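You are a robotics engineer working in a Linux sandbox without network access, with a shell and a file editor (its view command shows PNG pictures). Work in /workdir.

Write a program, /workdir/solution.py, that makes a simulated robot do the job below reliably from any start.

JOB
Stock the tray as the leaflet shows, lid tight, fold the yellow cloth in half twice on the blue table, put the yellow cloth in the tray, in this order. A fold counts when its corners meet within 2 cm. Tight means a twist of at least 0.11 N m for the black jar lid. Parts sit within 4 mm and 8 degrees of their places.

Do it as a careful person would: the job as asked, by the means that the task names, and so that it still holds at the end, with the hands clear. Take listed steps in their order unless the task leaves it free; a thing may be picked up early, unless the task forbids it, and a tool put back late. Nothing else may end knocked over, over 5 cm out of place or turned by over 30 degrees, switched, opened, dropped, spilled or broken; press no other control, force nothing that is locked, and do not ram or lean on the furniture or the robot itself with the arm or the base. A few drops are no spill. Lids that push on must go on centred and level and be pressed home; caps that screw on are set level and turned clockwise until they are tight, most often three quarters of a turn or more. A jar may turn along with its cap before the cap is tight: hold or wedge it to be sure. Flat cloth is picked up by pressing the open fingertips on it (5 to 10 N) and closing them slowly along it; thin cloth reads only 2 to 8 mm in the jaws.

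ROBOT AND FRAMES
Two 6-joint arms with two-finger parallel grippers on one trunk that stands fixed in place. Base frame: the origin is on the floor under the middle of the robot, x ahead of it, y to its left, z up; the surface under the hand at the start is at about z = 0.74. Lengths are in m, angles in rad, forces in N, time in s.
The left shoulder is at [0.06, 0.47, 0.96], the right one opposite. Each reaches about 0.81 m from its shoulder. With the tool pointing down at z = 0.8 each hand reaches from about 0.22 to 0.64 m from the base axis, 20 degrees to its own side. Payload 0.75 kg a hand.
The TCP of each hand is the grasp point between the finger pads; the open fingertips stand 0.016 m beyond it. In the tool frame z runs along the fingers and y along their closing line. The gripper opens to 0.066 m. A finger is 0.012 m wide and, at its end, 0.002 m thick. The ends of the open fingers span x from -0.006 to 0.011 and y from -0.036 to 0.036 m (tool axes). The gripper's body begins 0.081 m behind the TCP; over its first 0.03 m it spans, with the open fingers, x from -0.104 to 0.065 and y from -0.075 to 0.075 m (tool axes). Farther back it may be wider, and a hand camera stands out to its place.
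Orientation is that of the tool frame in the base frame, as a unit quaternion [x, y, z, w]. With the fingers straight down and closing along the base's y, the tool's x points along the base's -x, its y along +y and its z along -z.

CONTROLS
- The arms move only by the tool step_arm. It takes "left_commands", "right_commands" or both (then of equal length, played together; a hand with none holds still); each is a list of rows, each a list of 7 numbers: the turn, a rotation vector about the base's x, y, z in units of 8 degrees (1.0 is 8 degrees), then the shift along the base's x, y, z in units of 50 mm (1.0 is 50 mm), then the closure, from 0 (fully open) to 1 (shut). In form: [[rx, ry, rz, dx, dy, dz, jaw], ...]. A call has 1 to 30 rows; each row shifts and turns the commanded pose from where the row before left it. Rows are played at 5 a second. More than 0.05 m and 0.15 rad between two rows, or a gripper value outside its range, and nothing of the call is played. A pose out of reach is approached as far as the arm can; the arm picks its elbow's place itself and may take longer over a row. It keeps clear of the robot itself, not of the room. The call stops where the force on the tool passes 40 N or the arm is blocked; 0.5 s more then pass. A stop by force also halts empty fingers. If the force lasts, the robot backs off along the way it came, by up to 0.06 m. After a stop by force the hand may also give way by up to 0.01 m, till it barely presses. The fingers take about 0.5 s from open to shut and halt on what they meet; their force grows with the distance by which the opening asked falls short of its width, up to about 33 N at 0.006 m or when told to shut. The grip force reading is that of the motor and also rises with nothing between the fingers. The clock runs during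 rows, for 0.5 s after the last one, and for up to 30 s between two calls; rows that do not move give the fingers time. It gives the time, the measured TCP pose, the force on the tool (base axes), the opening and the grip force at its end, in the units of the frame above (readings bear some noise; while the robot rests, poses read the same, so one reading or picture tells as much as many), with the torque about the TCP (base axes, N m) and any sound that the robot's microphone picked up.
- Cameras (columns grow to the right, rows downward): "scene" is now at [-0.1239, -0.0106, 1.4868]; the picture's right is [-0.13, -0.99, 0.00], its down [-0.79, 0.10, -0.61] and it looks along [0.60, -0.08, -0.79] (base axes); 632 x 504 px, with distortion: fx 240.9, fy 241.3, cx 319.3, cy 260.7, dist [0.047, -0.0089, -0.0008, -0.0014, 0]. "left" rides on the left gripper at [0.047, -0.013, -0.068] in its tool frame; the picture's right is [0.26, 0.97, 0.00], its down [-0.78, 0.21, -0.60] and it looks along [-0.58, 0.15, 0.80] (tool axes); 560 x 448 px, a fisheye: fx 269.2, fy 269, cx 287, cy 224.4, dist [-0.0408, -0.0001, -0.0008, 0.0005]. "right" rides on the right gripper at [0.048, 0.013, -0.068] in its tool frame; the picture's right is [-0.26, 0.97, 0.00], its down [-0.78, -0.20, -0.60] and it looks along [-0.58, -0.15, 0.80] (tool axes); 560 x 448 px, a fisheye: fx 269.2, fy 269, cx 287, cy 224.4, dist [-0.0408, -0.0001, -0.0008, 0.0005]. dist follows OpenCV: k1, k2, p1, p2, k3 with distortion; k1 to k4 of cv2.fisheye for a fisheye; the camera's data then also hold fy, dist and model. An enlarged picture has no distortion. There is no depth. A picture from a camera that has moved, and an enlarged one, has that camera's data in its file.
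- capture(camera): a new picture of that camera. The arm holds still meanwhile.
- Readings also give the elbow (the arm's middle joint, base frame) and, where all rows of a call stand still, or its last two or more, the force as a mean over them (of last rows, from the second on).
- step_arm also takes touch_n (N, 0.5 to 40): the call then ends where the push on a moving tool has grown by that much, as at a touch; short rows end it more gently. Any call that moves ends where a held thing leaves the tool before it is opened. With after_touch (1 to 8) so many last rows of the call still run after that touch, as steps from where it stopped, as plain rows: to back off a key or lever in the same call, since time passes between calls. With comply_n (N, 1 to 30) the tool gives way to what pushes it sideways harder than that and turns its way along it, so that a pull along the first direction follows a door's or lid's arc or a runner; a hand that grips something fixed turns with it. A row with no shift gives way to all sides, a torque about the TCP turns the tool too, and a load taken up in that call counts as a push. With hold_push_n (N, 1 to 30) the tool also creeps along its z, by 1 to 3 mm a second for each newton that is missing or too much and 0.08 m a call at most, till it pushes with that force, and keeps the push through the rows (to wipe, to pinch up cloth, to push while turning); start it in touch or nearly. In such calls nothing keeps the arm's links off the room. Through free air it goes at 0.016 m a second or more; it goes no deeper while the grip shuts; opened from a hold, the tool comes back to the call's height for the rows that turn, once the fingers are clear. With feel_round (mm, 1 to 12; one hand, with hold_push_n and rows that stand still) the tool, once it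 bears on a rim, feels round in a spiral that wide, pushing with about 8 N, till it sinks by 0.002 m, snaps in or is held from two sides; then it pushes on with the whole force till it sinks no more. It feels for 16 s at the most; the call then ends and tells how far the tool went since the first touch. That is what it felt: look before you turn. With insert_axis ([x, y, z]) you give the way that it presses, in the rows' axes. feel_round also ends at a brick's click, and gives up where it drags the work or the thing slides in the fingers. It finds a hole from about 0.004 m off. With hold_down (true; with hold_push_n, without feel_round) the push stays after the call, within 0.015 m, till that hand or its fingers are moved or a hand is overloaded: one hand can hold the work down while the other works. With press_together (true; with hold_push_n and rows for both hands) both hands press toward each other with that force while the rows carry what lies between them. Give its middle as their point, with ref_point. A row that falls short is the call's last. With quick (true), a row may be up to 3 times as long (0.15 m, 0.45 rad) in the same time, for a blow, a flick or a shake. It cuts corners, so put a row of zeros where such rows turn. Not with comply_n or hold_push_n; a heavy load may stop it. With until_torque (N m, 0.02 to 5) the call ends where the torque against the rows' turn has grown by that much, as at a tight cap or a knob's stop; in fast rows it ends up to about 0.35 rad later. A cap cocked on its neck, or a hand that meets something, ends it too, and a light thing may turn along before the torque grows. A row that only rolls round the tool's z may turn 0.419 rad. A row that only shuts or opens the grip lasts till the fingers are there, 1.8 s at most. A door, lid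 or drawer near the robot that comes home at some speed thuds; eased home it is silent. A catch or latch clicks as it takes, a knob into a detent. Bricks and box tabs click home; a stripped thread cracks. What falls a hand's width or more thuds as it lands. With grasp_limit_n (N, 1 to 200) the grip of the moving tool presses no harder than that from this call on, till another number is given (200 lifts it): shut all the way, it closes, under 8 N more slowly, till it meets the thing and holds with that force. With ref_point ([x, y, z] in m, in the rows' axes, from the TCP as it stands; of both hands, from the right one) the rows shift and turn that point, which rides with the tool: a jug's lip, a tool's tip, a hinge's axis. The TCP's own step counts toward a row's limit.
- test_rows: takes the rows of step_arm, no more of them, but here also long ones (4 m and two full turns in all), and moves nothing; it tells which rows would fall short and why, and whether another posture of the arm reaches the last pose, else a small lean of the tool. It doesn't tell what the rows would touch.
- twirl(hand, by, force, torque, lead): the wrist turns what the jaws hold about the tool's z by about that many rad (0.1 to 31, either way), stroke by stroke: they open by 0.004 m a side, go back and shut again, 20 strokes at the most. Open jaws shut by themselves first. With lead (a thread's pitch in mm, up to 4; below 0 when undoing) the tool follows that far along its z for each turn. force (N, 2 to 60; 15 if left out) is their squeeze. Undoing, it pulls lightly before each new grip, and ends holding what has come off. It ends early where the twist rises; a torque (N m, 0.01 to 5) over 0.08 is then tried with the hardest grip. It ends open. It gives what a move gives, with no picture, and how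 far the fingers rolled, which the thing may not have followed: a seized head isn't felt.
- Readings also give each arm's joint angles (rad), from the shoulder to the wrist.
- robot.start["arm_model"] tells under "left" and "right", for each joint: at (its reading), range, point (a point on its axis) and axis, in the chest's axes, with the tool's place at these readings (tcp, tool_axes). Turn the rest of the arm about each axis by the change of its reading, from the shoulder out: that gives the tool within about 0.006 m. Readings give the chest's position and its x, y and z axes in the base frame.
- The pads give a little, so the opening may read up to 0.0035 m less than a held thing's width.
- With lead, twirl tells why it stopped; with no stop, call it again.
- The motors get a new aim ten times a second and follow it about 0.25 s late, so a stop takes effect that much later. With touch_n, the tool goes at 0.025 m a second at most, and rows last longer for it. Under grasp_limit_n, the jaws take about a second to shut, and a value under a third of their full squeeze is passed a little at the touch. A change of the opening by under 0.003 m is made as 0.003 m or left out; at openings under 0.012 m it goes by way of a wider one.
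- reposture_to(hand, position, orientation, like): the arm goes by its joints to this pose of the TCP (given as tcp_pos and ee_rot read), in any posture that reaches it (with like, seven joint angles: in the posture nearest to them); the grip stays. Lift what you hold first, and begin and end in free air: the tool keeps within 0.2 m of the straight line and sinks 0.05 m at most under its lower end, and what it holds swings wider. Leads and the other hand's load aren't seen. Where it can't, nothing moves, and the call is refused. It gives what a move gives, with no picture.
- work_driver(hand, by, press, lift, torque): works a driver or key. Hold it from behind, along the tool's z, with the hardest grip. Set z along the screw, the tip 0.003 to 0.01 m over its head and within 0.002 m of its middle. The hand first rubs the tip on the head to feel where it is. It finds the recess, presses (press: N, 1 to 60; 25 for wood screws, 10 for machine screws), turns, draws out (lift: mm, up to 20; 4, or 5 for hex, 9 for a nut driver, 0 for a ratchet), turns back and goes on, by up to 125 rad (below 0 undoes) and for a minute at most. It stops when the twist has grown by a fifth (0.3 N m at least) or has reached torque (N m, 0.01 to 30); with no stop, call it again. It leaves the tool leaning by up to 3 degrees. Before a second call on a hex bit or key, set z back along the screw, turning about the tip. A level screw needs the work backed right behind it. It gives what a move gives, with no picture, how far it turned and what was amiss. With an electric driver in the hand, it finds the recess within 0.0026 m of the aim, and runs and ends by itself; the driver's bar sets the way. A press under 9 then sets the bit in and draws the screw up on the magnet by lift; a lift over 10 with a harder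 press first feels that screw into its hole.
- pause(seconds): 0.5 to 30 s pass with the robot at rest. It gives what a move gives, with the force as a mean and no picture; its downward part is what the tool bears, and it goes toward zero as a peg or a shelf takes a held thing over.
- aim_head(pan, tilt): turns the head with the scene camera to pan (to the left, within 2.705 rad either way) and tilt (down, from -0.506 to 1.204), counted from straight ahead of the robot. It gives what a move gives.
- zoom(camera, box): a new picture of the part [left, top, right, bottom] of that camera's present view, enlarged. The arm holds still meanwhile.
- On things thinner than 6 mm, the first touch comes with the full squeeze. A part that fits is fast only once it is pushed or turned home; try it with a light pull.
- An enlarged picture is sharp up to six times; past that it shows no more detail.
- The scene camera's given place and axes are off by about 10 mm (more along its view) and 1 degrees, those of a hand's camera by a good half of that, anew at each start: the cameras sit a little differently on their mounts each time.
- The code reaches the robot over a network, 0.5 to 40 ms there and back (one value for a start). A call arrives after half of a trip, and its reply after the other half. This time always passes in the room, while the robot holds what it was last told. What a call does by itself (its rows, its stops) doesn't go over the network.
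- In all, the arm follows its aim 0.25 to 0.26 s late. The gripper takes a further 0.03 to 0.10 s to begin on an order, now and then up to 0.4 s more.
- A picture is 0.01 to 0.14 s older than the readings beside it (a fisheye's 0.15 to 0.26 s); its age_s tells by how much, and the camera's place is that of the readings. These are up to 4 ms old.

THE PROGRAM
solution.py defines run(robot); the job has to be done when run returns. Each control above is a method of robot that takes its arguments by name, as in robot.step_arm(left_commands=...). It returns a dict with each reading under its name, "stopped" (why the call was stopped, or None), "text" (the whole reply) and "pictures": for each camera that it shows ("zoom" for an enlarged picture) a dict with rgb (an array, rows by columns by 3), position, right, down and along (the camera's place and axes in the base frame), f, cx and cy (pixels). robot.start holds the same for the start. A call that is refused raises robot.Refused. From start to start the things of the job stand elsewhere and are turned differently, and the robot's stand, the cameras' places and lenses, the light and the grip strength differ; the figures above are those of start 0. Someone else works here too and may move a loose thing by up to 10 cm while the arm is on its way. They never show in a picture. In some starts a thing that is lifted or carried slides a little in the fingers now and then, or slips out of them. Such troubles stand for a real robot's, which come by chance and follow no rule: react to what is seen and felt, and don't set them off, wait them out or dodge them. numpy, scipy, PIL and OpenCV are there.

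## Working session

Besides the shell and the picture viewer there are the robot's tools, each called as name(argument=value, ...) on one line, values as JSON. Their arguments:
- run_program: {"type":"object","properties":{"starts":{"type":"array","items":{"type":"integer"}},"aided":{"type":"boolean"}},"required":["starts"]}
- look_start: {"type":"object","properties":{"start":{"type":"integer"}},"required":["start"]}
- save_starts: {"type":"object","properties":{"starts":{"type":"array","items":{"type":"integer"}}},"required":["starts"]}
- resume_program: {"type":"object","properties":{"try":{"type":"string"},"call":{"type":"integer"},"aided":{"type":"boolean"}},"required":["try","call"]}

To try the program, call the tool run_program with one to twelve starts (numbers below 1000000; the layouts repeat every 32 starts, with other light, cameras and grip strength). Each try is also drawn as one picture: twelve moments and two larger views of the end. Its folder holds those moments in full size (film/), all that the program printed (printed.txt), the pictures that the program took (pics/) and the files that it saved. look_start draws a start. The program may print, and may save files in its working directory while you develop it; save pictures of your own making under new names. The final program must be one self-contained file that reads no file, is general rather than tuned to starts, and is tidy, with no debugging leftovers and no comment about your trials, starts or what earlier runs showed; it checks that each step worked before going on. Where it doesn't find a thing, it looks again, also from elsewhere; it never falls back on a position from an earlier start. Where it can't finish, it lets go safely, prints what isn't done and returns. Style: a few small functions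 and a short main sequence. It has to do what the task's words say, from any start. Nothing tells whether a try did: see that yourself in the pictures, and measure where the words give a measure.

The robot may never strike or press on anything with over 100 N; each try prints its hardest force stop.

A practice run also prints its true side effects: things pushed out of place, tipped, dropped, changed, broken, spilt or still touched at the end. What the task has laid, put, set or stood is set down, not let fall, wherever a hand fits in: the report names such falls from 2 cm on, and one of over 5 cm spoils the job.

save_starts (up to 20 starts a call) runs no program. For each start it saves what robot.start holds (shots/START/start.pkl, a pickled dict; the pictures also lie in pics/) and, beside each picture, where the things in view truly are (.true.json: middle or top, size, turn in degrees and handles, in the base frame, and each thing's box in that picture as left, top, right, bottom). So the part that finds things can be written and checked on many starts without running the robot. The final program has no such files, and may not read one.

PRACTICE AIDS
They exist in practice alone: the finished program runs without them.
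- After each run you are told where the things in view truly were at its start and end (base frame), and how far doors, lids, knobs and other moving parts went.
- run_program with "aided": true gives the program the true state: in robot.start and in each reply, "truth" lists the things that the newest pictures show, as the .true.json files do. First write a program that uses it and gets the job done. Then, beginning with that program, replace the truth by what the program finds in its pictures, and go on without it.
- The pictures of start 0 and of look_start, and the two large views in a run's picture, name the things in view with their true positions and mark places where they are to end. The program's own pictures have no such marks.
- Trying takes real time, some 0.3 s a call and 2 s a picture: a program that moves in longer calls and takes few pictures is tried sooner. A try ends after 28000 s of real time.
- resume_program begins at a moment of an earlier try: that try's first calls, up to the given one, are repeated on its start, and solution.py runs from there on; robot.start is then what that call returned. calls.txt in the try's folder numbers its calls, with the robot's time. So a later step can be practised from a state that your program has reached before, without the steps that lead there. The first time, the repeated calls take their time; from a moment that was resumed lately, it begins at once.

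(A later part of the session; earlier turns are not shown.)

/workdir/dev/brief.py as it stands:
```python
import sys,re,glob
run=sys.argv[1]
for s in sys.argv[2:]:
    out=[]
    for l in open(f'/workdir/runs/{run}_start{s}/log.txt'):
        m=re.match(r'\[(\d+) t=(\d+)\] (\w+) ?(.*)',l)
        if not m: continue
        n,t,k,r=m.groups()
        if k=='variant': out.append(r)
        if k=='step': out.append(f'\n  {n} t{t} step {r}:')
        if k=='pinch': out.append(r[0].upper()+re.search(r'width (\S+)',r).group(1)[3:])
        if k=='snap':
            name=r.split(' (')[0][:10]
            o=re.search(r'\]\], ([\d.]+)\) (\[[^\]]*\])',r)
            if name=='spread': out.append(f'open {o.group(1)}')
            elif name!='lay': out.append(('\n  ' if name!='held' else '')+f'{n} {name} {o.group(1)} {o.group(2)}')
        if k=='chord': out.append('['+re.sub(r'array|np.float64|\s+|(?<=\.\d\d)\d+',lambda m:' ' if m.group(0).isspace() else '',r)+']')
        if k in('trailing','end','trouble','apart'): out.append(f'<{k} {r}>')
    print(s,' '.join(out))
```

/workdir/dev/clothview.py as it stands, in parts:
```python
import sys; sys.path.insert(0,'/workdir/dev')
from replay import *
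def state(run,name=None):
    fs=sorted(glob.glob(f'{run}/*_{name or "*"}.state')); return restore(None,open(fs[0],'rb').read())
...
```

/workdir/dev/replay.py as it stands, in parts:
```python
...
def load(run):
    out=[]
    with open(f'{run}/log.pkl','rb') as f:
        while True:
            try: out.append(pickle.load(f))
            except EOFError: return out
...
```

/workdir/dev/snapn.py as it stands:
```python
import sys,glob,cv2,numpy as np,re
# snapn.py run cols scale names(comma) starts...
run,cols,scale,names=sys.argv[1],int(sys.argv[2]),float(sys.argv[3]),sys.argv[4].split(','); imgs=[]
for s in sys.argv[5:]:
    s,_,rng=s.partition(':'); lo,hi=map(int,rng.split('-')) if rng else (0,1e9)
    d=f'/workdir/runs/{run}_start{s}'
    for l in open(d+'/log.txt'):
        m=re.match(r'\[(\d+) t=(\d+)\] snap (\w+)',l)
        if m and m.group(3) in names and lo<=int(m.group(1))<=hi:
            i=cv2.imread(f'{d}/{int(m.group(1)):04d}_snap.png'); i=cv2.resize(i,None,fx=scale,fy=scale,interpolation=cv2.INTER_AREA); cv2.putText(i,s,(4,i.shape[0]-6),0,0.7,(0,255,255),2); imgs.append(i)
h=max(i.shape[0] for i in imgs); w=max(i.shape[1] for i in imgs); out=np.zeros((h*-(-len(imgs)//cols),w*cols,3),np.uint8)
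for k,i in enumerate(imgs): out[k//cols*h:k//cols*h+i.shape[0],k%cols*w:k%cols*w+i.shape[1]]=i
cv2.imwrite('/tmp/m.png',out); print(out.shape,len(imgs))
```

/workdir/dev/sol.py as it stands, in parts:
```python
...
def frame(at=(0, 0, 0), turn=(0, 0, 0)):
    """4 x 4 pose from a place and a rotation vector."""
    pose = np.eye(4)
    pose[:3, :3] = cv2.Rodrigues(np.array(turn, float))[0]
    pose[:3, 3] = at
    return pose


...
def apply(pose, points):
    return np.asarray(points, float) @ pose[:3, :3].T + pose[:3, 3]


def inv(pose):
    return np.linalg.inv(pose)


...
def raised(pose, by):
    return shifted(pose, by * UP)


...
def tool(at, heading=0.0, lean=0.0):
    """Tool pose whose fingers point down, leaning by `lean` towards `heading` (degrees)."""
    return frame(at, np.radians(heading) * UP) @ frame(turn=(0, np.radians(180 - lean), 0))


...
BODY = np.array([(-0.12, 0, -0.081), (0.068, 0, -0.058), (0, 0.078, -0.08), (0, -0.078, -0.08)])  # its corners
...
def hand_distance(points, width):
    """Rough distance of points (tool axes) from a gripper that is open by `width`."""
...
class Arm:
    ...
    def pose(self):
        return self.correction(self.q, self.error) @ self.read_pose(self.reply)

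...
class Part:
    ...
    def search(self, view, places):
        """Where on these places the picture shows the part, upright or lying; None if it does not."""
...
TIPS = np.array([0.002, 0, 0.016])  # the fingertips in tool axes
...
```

View /tmp/m.png

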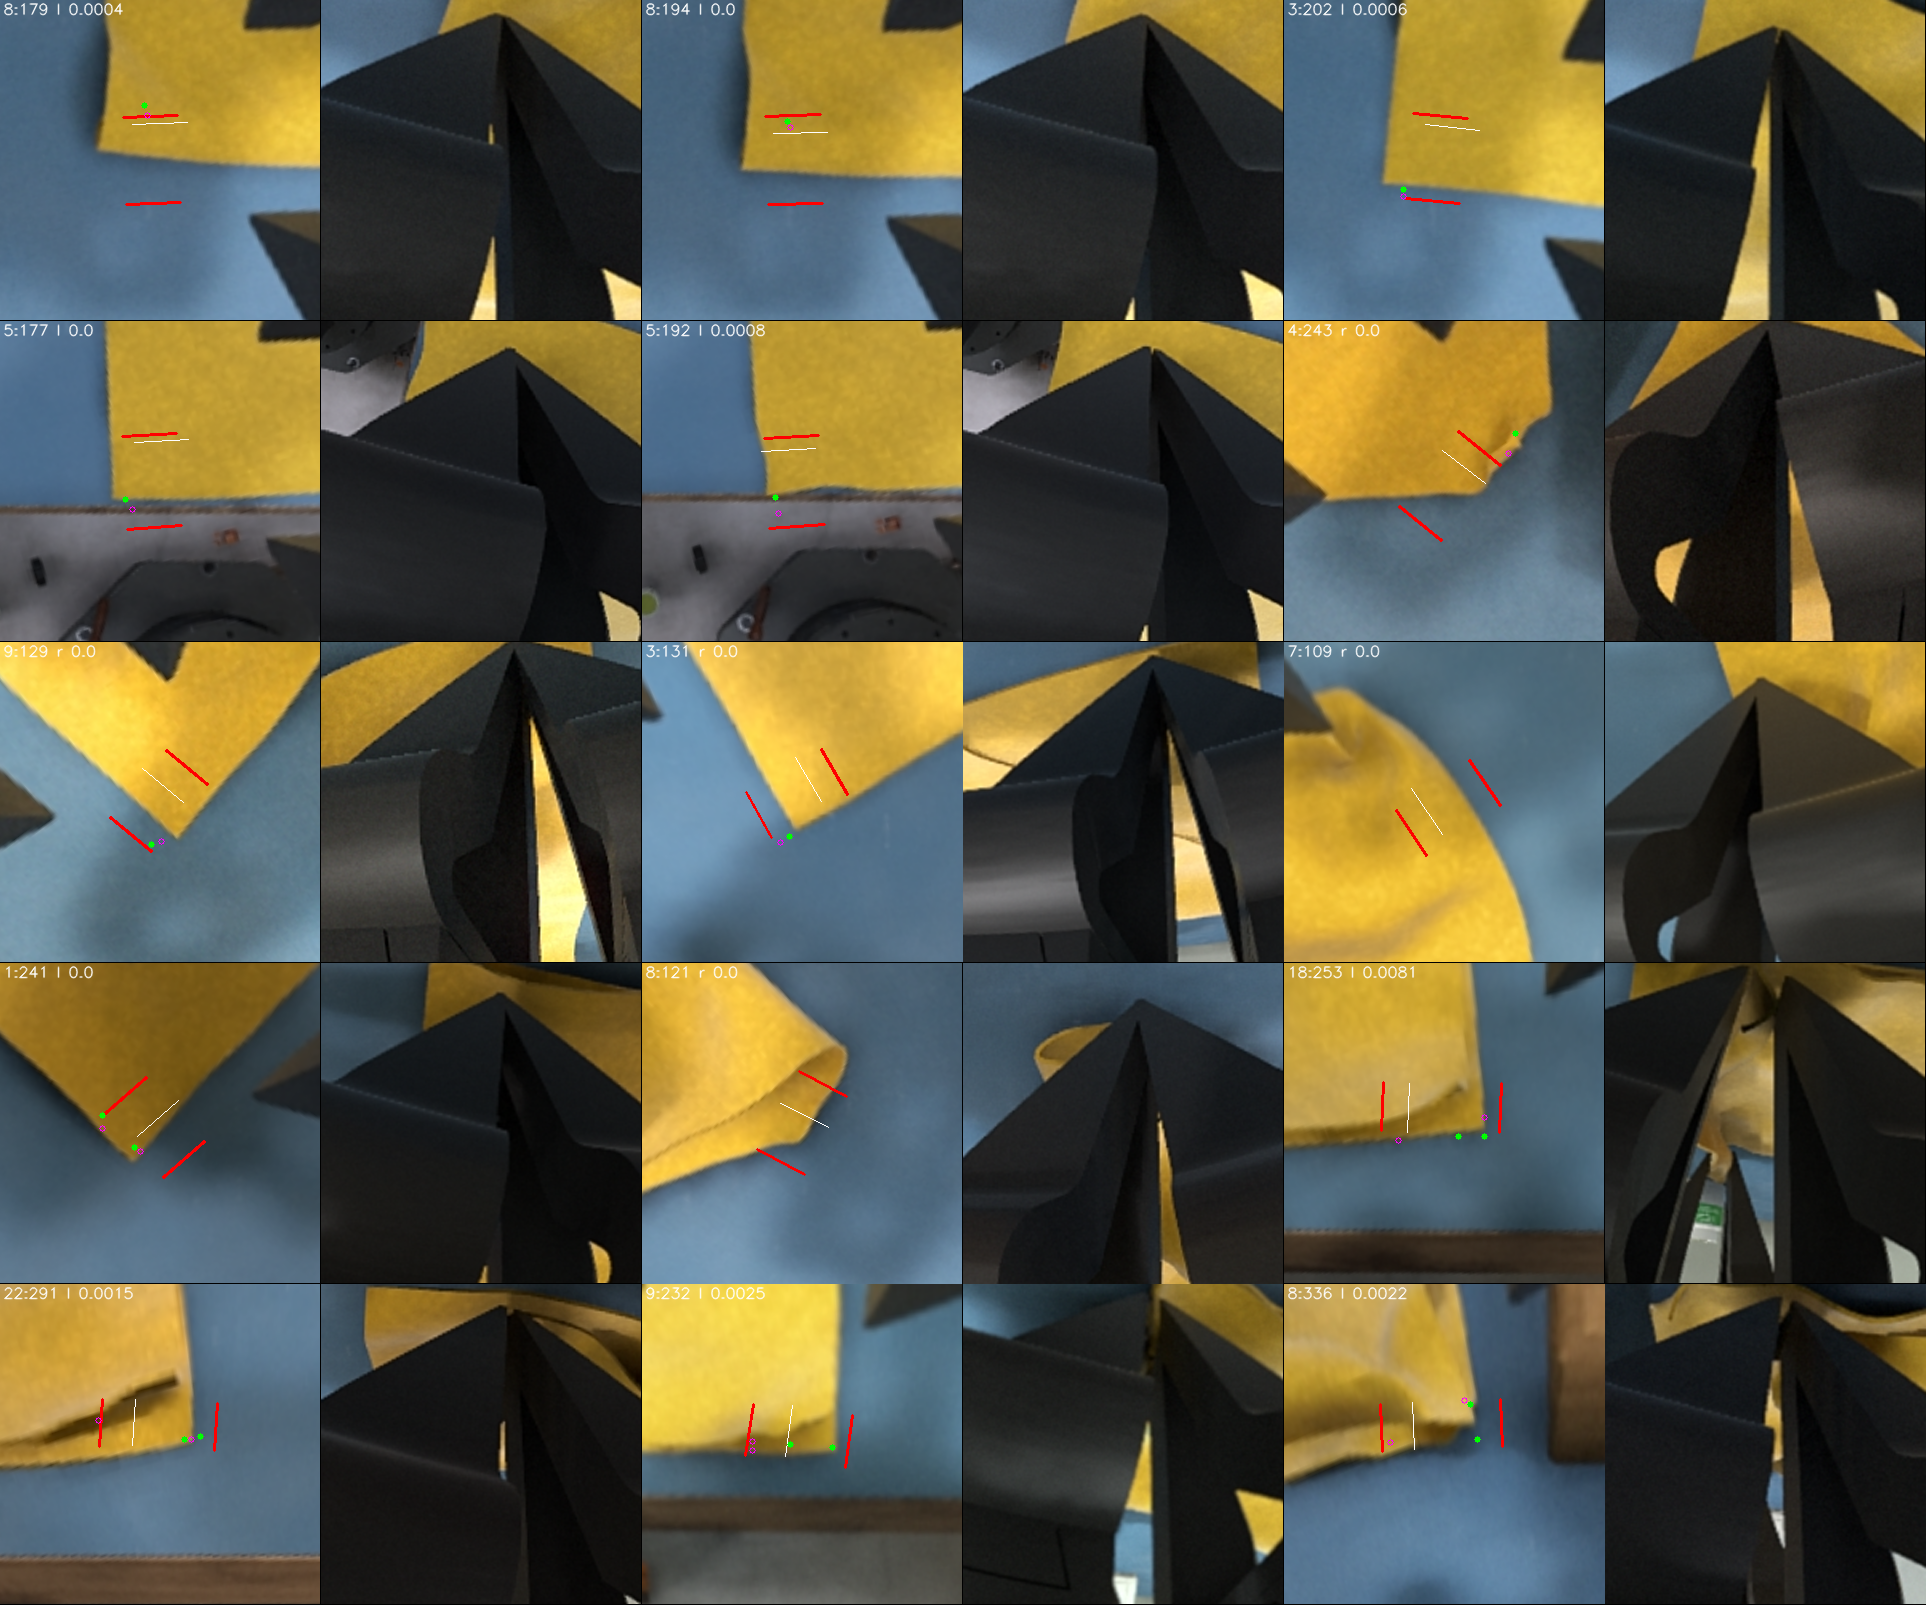

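```bash
cd /workdir; sed -n 175,300p dev/old85b.txt; python3 dev/brief.py 020 0 1 2 3 4 6 7 8 9 18 | grep -A6 "fold1" | grep -v step | cut -c1-200
```

```text
        end = outline.end(-bench.desk[:3, 0], 0.06)
        spots = [outline.spot(apply(end.pose, (0, arm.sign * (INSET - end.width / 2), 0)), end.pose[:3, 0]) for arm in bench.arms]
        trace("step", lays, round(outline.share, 2), "end", round(end.width, 3), round(end.flaw, 3), round(bearing(end.pose[:3, 0])))  #DEV
        if (outline.share > 0.6 and abs(end.width - SIDE) < 0.02 and end.flaw < 0.02
                and all(pinch_pose(bench, arm, spot)[0] < np.inf for arm, spot in zip(bench.arms, spots))):
            if holding(left):
                release(left)
            return spots
        if anchor is not None and lays < 3 and (spot := pinch_best(bench, right, partners(outline, anchor))):
            corner = any(length(tip.at - spot.at) < 0.025 and tip.doubt < 1.5 for tip in outline.tips())
            stretch_out(bench, *((0.05, 0.29) if corner else (0.1, 0.25)))
            set_down(bench)
            lays += 1
        else:
            if anchor is not None:
                release(left)
                bench.park()
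                outline = see_cloth(bench)
            shake_out(bench, outline, anchor)
            lays = 0
    raise Trouble("the cloth could not be spread out")


# ---------------------------------------------------------------- folding the cloth

def fold_back(bench, arms, layers):
    """Bring the held end onto the free one and let go there, if that lies flat and square; gives whether it did."""
    end = see_cloth(bench, layers).end(-bench.desk[:3, 0])
    held = apply(inv(end.pose), [fingertips(arm) for arm in arms])
    trace("trailing", layers, round(end.width, 3), round(end.flaw, 3), round(bearing(end.pose[:3, 0])), held.round(3).tolist())  #DEV
    if abs(end.width - SIDE / layers) > 0.02 or end.flaw > 0.022 or -held[:, 0].mean() < 0.18:
        return False
    paths, headings = {}, {}
    for arm, y in zip(arms, held[:, 1] - held[:, 1].mean() + (layers - 1) * -VARIANT["off"]):
        start, goal = fingertips(arm), apply(end.pose, (-BITES[layers], y, 0))
        paths[arm] = [level(start + part * (goal - start), z) for part, z in ((0.35, 0.115), (0.78, 0.065), (1, 0.004 + 0.005 * layers))]
        headings[arm] = heading_of(arm, wrapped(2 * (bearing(end.pose[:3, 0]) - bearing(arm.pose[:3, 1]))) / 2)
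    guide(paths, headings, 0.1)
    snap(bench, "held")  #DEV
    release(*arms)
    return True


def first_fold(bench):
    for _ in range(4):
        spots = spread(bench)
        if all(pinch(bench, arm, spot) for arm, spot in zip(bench.arms, spots)):
            stretch_out(bench, 0.045, SIDE - BITES[1])
            if fold_back(bench, bench.arms, 1):
                return
            set_down(bench)
    raise Trouble("the cloth could not be folded")


def second_fold(bench):
    arm = bench.right
    bench.park()
    outline = see_cloth(bench, 2)
    snap(bench, "fold1", outline)  #DEV
    end = outline.end(-bench.desk[:3, 1])
    turn = wrapped(bearing(-bench.desk[:3, 0]) - bearing(end.pose[:3, 0]))
    trace("end", round(end.width, 3), round(end.flaw, 3), round(bearing(end.pose[:3, 0])), round(outline.share, 3))  #DEV
    if not pinch(bench, arm, outline.spot(apply(end.pose, (0, -VARIANT["off"], 0)), end.pose[:3, 0]), 2, turn):
        raise Trouble("no hold")
    lay_out(bench, {arm: 0.11 + aside(bench)}, {arm: heading_of(arm, turn)}, SIDE - BITES[2])
    if not fold_back(bench, [arm], 2):
        raise Trouble("second fold rejected")


def stow(bench):
    arm = bench.right
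    bench.park()
    outline = see_cloth(bench, 4)
    snap(bench, "fold2", outline)  #DEV
    end = outline.end(bench.desk[:3, 0])
    trace("end", round(end.width, 3), round(end.flaw, 3), round(bearing(end.pose[:3, 0])), round(outline.share, 3))  #DEV
    if not pinch(bench, arm, outline.spot(end.pose[:3, 3], end.pose[:3, 0]), 4):
        raise Trouble("no hold")
    heading = {arm: heading_of(arm, wrapped(bearing(bench.tray.pose[:3, 0]) - bearing(end.pose[:3, 0])))}
    well, start = bench.tray.pose @ frame((*Tray.WELL, Tray.FLOOR)), fingertips(arm) - 0.04 * end.pose[:3, 0]
    guide({arm: [level(start, 0.1), level(start, 0.19), apply(well, (-0.075, 0, 0.18))]}, heading, 0.12)
    snap(bench, "hang")  #DEV
    guide({arm: [apply(well, (x, 0, z)) for x, z in ((-0.075, 0.13), (-0.01, 0.075), (0.035, 0.015))]}, heading, 0.08)
    release(arm)

  176 fold1 0.52 [306, 32, 306, 26, 316, 299] <end 0.168 0.006 -91 0.525> R085 <trailing 2 0.146 0.02 -156 [[-0.233, 0.04, 0.106]]> 198 held 0.19 [37, 82, 70, 17, 56, 40] 
  202 fold2 0.2 [32, 76, 66, 10, 58, 36] <end 0.135 0.027 13 0.199> R047 
  216 hang 0.1 [117, 52, 89, 30, 65, 140] 
  220 end 0.22 [57, 26, 65, 11, 57, 68]
1 {'off': 0.018} open 0.28 
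--
  177 fold1 0.5 [30, 283, 12, 316, 306, 293] <end 0.161 0.004 -92 0.502> R029 <trailing 2 0.157 0.007 179 [[-0.229, -0.009, 0.108]]> 199 held 0.26 [49, 60, 12, 27, 30, 63] 
  203 fold2 0.26 [34, 44, 12, 25, 27, 46] <end 0.158 0.004 -2 0.253> R064 
  219 hang 0.12 [80, 77, 74, 21, 86, 77] 
  223 end 0.23 [85, 24, 63, 31, 90, 59]
2 {'off': 0.018} open 0.28 
--
  265 fold1 0.53 [297, 33, 311, 31, 311, 300] <end 0.167 0.003 -92 0.514> R031 <trailing 2 0.163 0.002 175 [[-0.24, -0.015, 0.103]]> 287 held 0.26 [53, 48, 18, 16, 6, 61] 
  291 fold2 0.27 [25, 20, 19, 16, 6, 36] <end 0.167 0.006 -3 0.27> R452 <trouble the cloth could not be carried>
3 {'off': 0} open 0.29 
--
  202 fold1 0.54 [38, 312, 26, 296, 314, 297] <end 0.173 0.008 -93 0.547> R081 <trailing 2 0.206 0.026 -180 [[-0.254, 0.001, 0.11]]> <trouble second fold rejected> open 0.17 
--
  156 fold1 0.5 [14, 313, 17, 294, 305, 302] <end 0.163 0.002 -93 0.503> R034 <trailing 2 0.16 0.005 -178 [[-0.239, 0.009, 0.106]]> 178 held 0.25 [6, 55, 37, 21, 53, 21] 
  182 fold2 0.25 [7, 54, 47, 21, 53, 18] <end 0.16 0.006 -2 0.256> R064 
  197 hang 0.09 [18, 43, 46, 61, 51, 47] 
  201 end 0.23 [17, 18, 29, 52, 33, 44]
6 {'off': 0} open 0.31 
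--
  179 fold1 0.5 [32, 306, 21, 313, 315, 304] <end 0.162 0.002 -95 0.506> R075 <trailing 2 0.155 0.01 -179 [[-0.23, 0.013, 0.107]]> 201 held 0.26 [46, 18, 14, 57, 57, 22] 
  205 fold2 0.26 [53, 16, 14, 57, 57, 27] <end 0.158 0.006 -2 0.252> R03 
  219 hang 0.09 [39, 72, 12, 28, 39, 64] 
  223 end 0.22 [28, 51, 11, 23, 32, 45]
7 {'off': 0.018} open 0.26 
--
  160 fold1 0.52 [308, 30, 310, 30, 314, 307] <end 0.171 0.003 -90 0.531> R033 <trailing 2 0.145 0.004 174 [[-0.224, -0.016, 0.107]]> 182 held 0.25 [35, 29, 38, 35, 16, 18] 
  186 fold2 0.25 [32, 28, 29, 29, 20, 16] <end 0.15 0.004 -5 0.246> R078 
  201 hang 0.09 [43, 24, 42, 26, 36, 34] 
  205 end 0.21 [22, 30, 33, 28, 15, 8]
8 {'off': 0.018} open 0.3 
--
  178 fold1 0.51 [303, 34, 315, 19, 322, 298] <end 0.161 0.003 -89 0.509> R041 <trailing 2 0.155 0.005 177 [[-0.227, -0.006, 0.108]]> 200 held 0.26 [15, 17, 31, 19, 24, 15] 
  204 fold2 0.26 [12, 15, 17, 11, 21, 2] <end 0.159 0.002 -4 0.252> R032 
  218 hang 0.08 [14, 18, 33, 16, 28, 17] 
  222 end 0.22 [13, 34, 45, 18, 42, 14]
9 {'off': 0} open 0.32 
--
  179 fold1 0.52 [306, 32, 303, 20, 316, 294] <end 0.166 0.003 -92 0.516> R027 <trailing 2 0.138 0.009 180 [[-0.25, 0.008, 0.107]]> <trouble second fold rejected> open 0.16 
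  304 fold1 0.49 [23, 294, 35, 310, 303, 304] <end 0.161 0.007 -93 0.497> R027 <trailing 2 0.147 0.005 179 [[-0.239, -0.002, 0.11]]> 326 held 0.24 [26, 70, 14, 39, 51, 56] 
  330 fold2 0.24 [28, 70, 14, 38, 50, 56] <end 0.157 0.003 -1 0.244> R045 
  346 hang 0.08 [34, 71, 10, 28, 38, 62] 
  350 end 0.23 [38, 62, 22, 13, 25, 41]
18 {'off': 0.018} open 0.29 
--
  157 fold1 0.51 [6, 309, 20, 304, 308, 305] <end 0.164 0.002 -90 0.506> R029 <trailing 2 0.159 0.005 176 [[-0.225, -0.0, 0.108]]> 179 held 0.26 [5, 30, 40, 48, 28, 48] 
  183 fold2 0.26 [5, 5, 8, 14, 7, 13] <end 0.161 0.006 -5 0.253> R07 
  198 hang 0.13 [109, 80, 129, 67, 162, 78] 
  202 end 0.26 [94, 64, 146, 17, 151, 90]
```

```bash
cd /workdir; python3 dev/snapn.py 020 6 0.5 fold2,hang,end 0 1 2 3 4 6 7 8 9 18
```

```text
(1260, 1896, 3) 25
```

View /tmp/m.png

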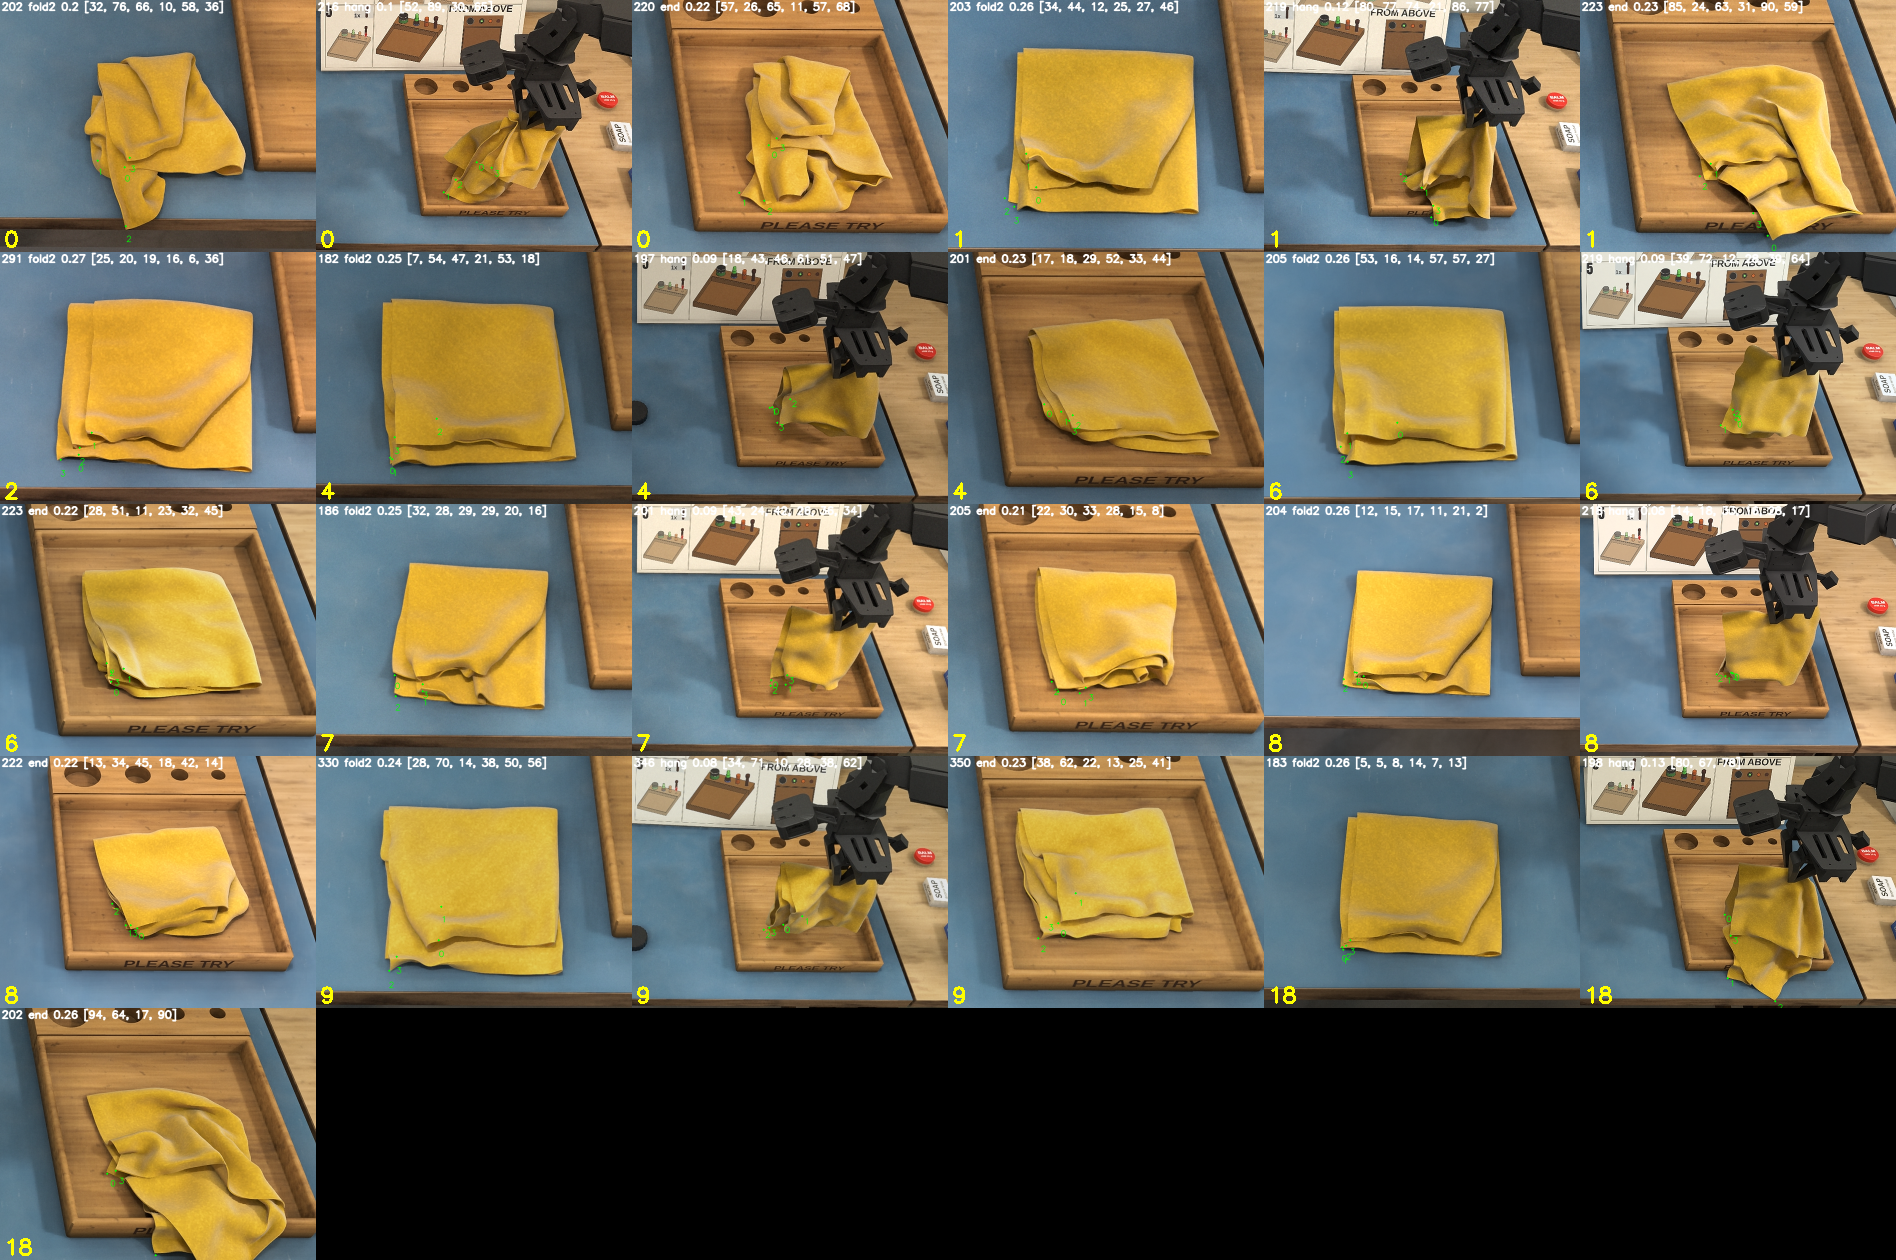

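```bash
cd /workdir; awk '/snap fold1/{f=1} f' runs/022_start0/log.txt | sed -n 14,32p | cut -c1-200; python3 - <<'EOF'
import sys; sys.path.insert(0,'/workdir/dev')
from clothview import *
log=load('runs/022_start0')
for n in (300,301,302,303,304): print(n,log[n][1],log[n][3]['text'][:260].replace('\n',' | '),'...',log[n][3]['text'][-300:].replace('\n',' | '),'\n')
EOF
```

```text
[296 t=437] pinch right [ 0.404  -0.0818  0.744 ] -91 [-0.05  0.05 -1.  ] width 0.009 tips [ 0.4014 -0.054   0.753 ] truth ([[0.273, -0.084, 0.749], [0.266, 0.231, 0.751], [0.268, 0.224, 0.753], [0.27
[297 t=443] move left [ 0.2246 -0.0727  0.837 ] [-0.4  4.6  6.5 -0.2 -0.5  0.3] [-1.   4.1  2.6] 0.0384 
[299 t=444] spot left [ 0.2692 -0.0794  0.744 ] [ 5. -6.  0.] 1.1
[300 t=445] move left [ 0.2691 -0.0752  0.7862] [ 2.  -0.2 -0.3 -0.3  0.   0.6] [-2.4 12.2  2.8] 0.0384 
[301 t=446] move left [ 0.2691 -0.0752  0.7736] [ 1.3 -0.8  9.9 -0.3  0.2  0.5] [-2.9 13.4  2.4] 0.0384 
[302 t=446] move left [ 0.2691 -0.0752  0.7724] [ 1.3 -0.9 11.2 -0.3  0.   0.5] [-3.6 12.2  3.5] 0.0384 
[303 t=447] move left [ 0.2691 -0.0752  0.7724] [ 1.3 -1.1 11.2 -0.4  0.   0.4] [-2.8 13.1  3.1] 0.0384 
[304 t=448] press left [ 0.2707 -0.077   0.7835] [-1.8  9.1  3.8] [0.17, 0.13, 0.11] 0.0384 
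[305 t=450] press left [ 0.2678 -0.0575  0.7616] [ 0.8 -5.6  0. ] [0.18, 0.04, 0.1] 0.0 
[306 t=451] move left [ 0.2678 -0.0575  0.7816] [ 0.5 -1.5  4.9 -0.3  0.2 -0.1] [ 0.6 -4.2 -6.4] 0.0 
[308 t=452] pinch left [ 0.2692 -0.0794  0.744 ] -91 [ 0.44  0.04 -0.9 ] width 0.0 tips [ 0.2735 -0.0583  0.7716] truth ([[0.273, -0.084, 0.748], [0.266, 0.231, 0.751], [0.268, 0.224, 0.753], [0.277, 
[308 t=452] trouble no hold
[309 t=452] snap held ([[0.273, -0.084, 0.748], [0.266, 0.231, 0.751], [0.268, 0.224, 0.753], [0.277, -0.079, 0.753]], 0.49) [315, 8, 303, 8, 308, 310] [('right', array([ 0.401, -0.054,  0.753]), 0.00
300 step_arm time: 445.0 | left_tcp_pos: [0.2734, -0.0738, 0.7862] | left_ee_rot: [0.009, 0.971, 0.025, 0.236] | left_ft_force: [-2.4, 12.2, 2.8] | left_ft_torque: [0.12, 0.07, 0.12] | left_grip_width: 0.0384 | left_grip_force: 0.0 | left_joint angles: [1.354, 1.007, 0.0, 0.927, -0.513, ... t_joint angles: [0.845, 0.887, 0.0, 1.134, 0.106, 1.103, 0.86] | right_elbow: [0.2388, -0.2679, 1.1029] | left joints allow a turn about the tool's z of: [0.698, -0.873] | chest position: [-0.0001, 0.0, 0.9599] | chest axes: [[1.0, 0.0, 0.0], [0.0, 1.0, 0.0], [0.0, 0.0, 1.0]] | head pan, tilt: [-0.002, 0.881] 

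301 step_arm time: 445.7 | left_tcp_pos: [0.2727, -0.0744, 0.7837] | left_ee_rot: [0.01, 0.972, 0.025, 0.235] | left_ft_force: [-2.9, 13.4, 2.4] | left_ft_torque: [0.14, 0.07, 0.16] | left_grip_width: 0.0384 | left_grip_force: 0.0 | left_joint angles: [1.354, 1.014, 0.0, 0.922, -0.513,  ... ght_joint angles: [0.845, 0.887, 0.0, 1.134, 0.106, 1.103, 0.86] | right_elbow: [0.2388, -0.2679, 1.1029] | left joints allow a turn about the tool's z of: [0.0, -0.698] | chest position: [-0.0001, 0.0, 0.9599] | chest axes: [[1.0, 0.0, 0.0], [0.0, 1.0, 0.0], [0.0, 0.0, 1.0]] | head pan, tilt: [-0.002, 0.881] 

302 step_arm time: 446.5 | left_tcp_pos: [0.2727, -0.0745, 0.7838] | left_ee_rot: [0.01, 0.971, 0.025, 0.236] | left_ft_force: [-3.6, 12.2, 3.5] | left_ft_torque: [0.17, 0.04, 0.07] | left_grip_width: 0.0384 | left_grip_force: 0.1 | left_joint angles: [1.356, 1.014, 0.0, 0.922, -0.513,  ... ght_joint angles: [0.845, 0.887, 0.0, 1.134, 0.106, 1.103, 0.86] | right_elbow: [0.2388, -0.2679, 1.1029] | left joints allow a turn about the tool's z of: [0.0, -0.698] | chest position: [-0.0001, 0.0, 0.9599] | chest axes: [[1.0, 0.0, 0.0], [0.0, 1.0, 0.0], [0.0, 0.0, 1.0]] | head pan, tilt: [-0.002, 0.881] 

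303 step_arm time: 447.2 | left_tcp_pos: [0.2727, -0.0747, 0.7838] | left_ee_rot: [0.01, 0.971, 0.024, 0.236] | left_ft_force: [-2.8, 13.1, 3.1] | left_ft_torque: [0.16, 0.06, 0.12] | left_grip_width: 0.0384 | left_grip_force: 0.0 | left_joint angles: [1.356, 1.014, 0.0, 0.922, -0.513,  ... right_joint angles: [0.845, 0.887, 0.0, 1.133, 0.106, 1.103, 0.86] | right_elbow: [0.2391, -0.268, 1.104] | left joints allow a turn about the tool's z of: [0.0, -0.698] | chest position: [-0.0001, 0.0, 0.9599] | chest axes: [[1.0, 0.0, 0.0], [0.0, 1.0, 0.0], [0.0, 0.0, 1.0]] | head pan, tilt: [-0.002, 0.881] 

304 step_arm time: 447.9 | left_tcp_pos: [0.273, -0.0754, 0.7837] | left_ee_rot: [0.01, 0.971, 0.023, 0.236] | left_ft_force: [-1.8, 9.1, 3.8] | left_ft_torque: [0.17, 0.13, 0.11] | left_grip_width: 0.0384 | left_grip_force: 0.2 | left_joint angles: [1.356, 1.014, 0.0, 0.92, -0.515, 1.1 ... right_joint angles: [0.845, 0.887, 0.0, 1.133, 0.106, 1.103, 0.86] | right_elbow: [0.2391, -0.268, 1.104] | left joints allow a turn about the tool's z of: [0.0, -0.698] | chest position: [-0.0001, 0.0, 0.9599] | chest axes: [[1.0, 0.0, 0.0], [0.0, 1.0, 0.0], [0.0, 0.0, 1.0]] | head pan, tilt: [-0.002, 0.881] 
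```

```bash
cd /workdir; cat > dev/apart.py <<'EOF'
import sys,re; sys.path.insert(0,'/workdir/dev')
from clothview import *
G=np.stack(np.meshgrid(np.arange(-0.13,0.08,0.004),np.arange(-0.084,0.085,0.004),np.arange(-0.25,0.02,0.004),indexing='ij'),-1).reshape(-1,3)
def pts(w): d=hand_distance(G,w); return G[(d<=0)&(d>-0.004)]
def apart(a,wa,b,wb):
    P=pts(wa); d=hand_distance(apply(inv(b)@a,P),wb); k=d.argmin(); return round(d[k]*1e3), P[k].round(3), apply(inv(b)@a,P[k]).round(3)
if __name__=='__main__':
    for s,ns in ((0,(300,303,305)),(7,(190,191,192)),(18,(249,250)),(22,(287,288)),(8,(332,)),(9,(228,229))):
        d=f'runs/022_start{s}'; log=load(d); b=state(d,'clear')
        for n in ns:
            for a in b.arms: a.reply=log[n][3]
            print(s,n,round(b.left.pose[2,3],3),apart(b.left.pose,b.left.width,b.right.pose,b.right.width), re.search(r'z of: (\[[^\]]*\])',log[n][3]['text']).group(1))
    for d in (0.1,0.11,0.12):
        for ll,lr in ((30,0),(35,0),(40,0),(45,0),(30,-10),(35,-10),(40,-10),(35,-5),(40,-5)):
            L=tool((0,0,0),0,ll)@frame(-TIPS); R=tool((d,0,0),0,lr)@frame(-TIPS); L2=tool((0,0,0),180,-ll)@frame(-TIPS)
            print(d,ll,lr,[apart(L,0.04,raised(R,up),0.04)[0] for up in (0,0.03,0.06)],'flipped',[apart(L2,0.04,raised(R,up),0.04)[0] for up in (0,0.03,0.06)], round(apply(L2,BODY)[:,2].min(),3))
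EOF
python3 dev/apart.py
```

```text
0 300 0.786 (26, array([-0.094,  0.024, -0.082]), array([ 0.092,  0.002, -0.126])) [0.698, -0.873]
0 303 0.784 (24, array([-0.094, -0.024, -0.082]), array([ 0.092, -0.047, -0.123])) [0.0, -0.698]
0 305 0.762 (9, array([-0.114, -0.024, -0.082]), array([ 0.077, -0.032, -0.109])) [0.0, -0.698]
7 190 0.783 (23, array([-0.09 ,  0.008, -0.082]), array([ 0.091, -0.017, -0.123])) [0.698, -0.873]
7 191 0.768 (14, array([-0.102,  0.024, -0.082]), array([ 0.08 , -0.002, -0.114])) [0.524, -0.698]
7 192 0.759 (8, array([-0.11 ,  0.02 , -0.082]), array([ 0.076,  0.008, -0.108])) [0.524, -0.698]
18 249 0.759 (10, array([-0.11 , -0.012, -0.082]), array([ 0.075, -0.036, -0.11 ])) [0.698, -0.873]
18 250 0.759 (10, array([-0.11 ,  0.024, -0.082]), array([ 0.076,  0.013, -0.11 ])) [0.698, -0.873]
22 287 0.759 (16, array([-0.106,  0.024, -0.082]), array([ 0.083, -0.003, -0.116])) [2.443, -1.571]
22 288 0.76 (16, array([-0.106,  0.024, -0.082]), array([ 0.084,  0.008, -0.116])) [2.443, -1.396]
8 332 0.758 (9, array([-0.094,  0.02 , -0.082]), array([ 0.077, -0.006, -0.109])) [4.538, -1.571]
9 228 0.759 (-9, array([-0.114, -0.004, -0.082]), array([ 0.059, -0.018, -0.091])) [0.524, -0.873]
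9 229 0.759 (-8, array([-0.114,  0.024, -0.082]), array([ 0.06 ,  0.016, -0.092])) [0.698, -0.873]
0.1 30 0 [7, -7, -16] flipped [18, 18, 24] 0.023
0.1 35 0 [17, -1, -8] flipped [26, 26, 30] 0.009
0.1 40 0 [23, 6, 5] flipped [35, 35, 35] -0.004
0.1 45 0 [30, 18, 18] flipped [44, 44, 44] -0.018
0.1 30 -10 [13, -2, -4] flipped [34, 28, 36] 0.023
0.1 35 -10 [20, 12, 7] flipped [42, 37, 42] 0.009
0.1 40 -10 [30, 25, 20] flipped [51, 46, 47] -0.004
0.1 35 -5 [17, 2, -1] flipped [35, 32, 35] 0.009
0.1 40 -5 [24, 15, 13] flipped [44, 41, 41] -0.004
0.11 30 0 [15, -4, -11] flipped [28, 28, 31] 0.023
0.11 35 0 [22, 3, 2] flipped [36, 36, 36] 0.009
0.11 40 0 [27, 15, 15] flipped [45, 45, 45] -0.004
0.11 45 0 [34, 28, 28] flipped [51, 54, 54] -0.018
0.11 30 -10 [16, 8, 3] flipped [43, 38, 42] 0.023
0.11 35 -10 [27, 22, 16] flipped [52, 47, 47] 0.009
0.11 40 -10 [40, 35, 30] flipped [56, 56, 53] -0.004
0.11 35 -5 [21, 12, 9] flipped [45, 42, 42] 0.009
0.11 40 -5 [29, 25, 23] flipped [53, 51, 48] -0.004
0.12 30 0 [19, -1, -1] flipped [38, 38, 38] 0.023
0.12 35 0 [25, 12, 12] flipped [46, 46, 46] 0.009
0.12 40 0 [31, 25, 25] flipped [55, 55, 55] -0.004
0.12 45 0 [38, 38, 38] flipped [58, 64, 64] -0.018
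0.12 30 -10 [23, 18, 13] flipped [53, 48, 48] 0.023
0.12 35 -10 [37, 31, 26] flipped [62, 57, 54] 0.009
0.12 40 -10 [50, 45, 40] flipped [65, 66, 60] -0.004
0.12 35 -5 [26, 22, 19] flipped [55, 52, 49] 0.009
0.12 40 -5 [38, 35, 33] flipped [61, 61, 58] -0.004
```

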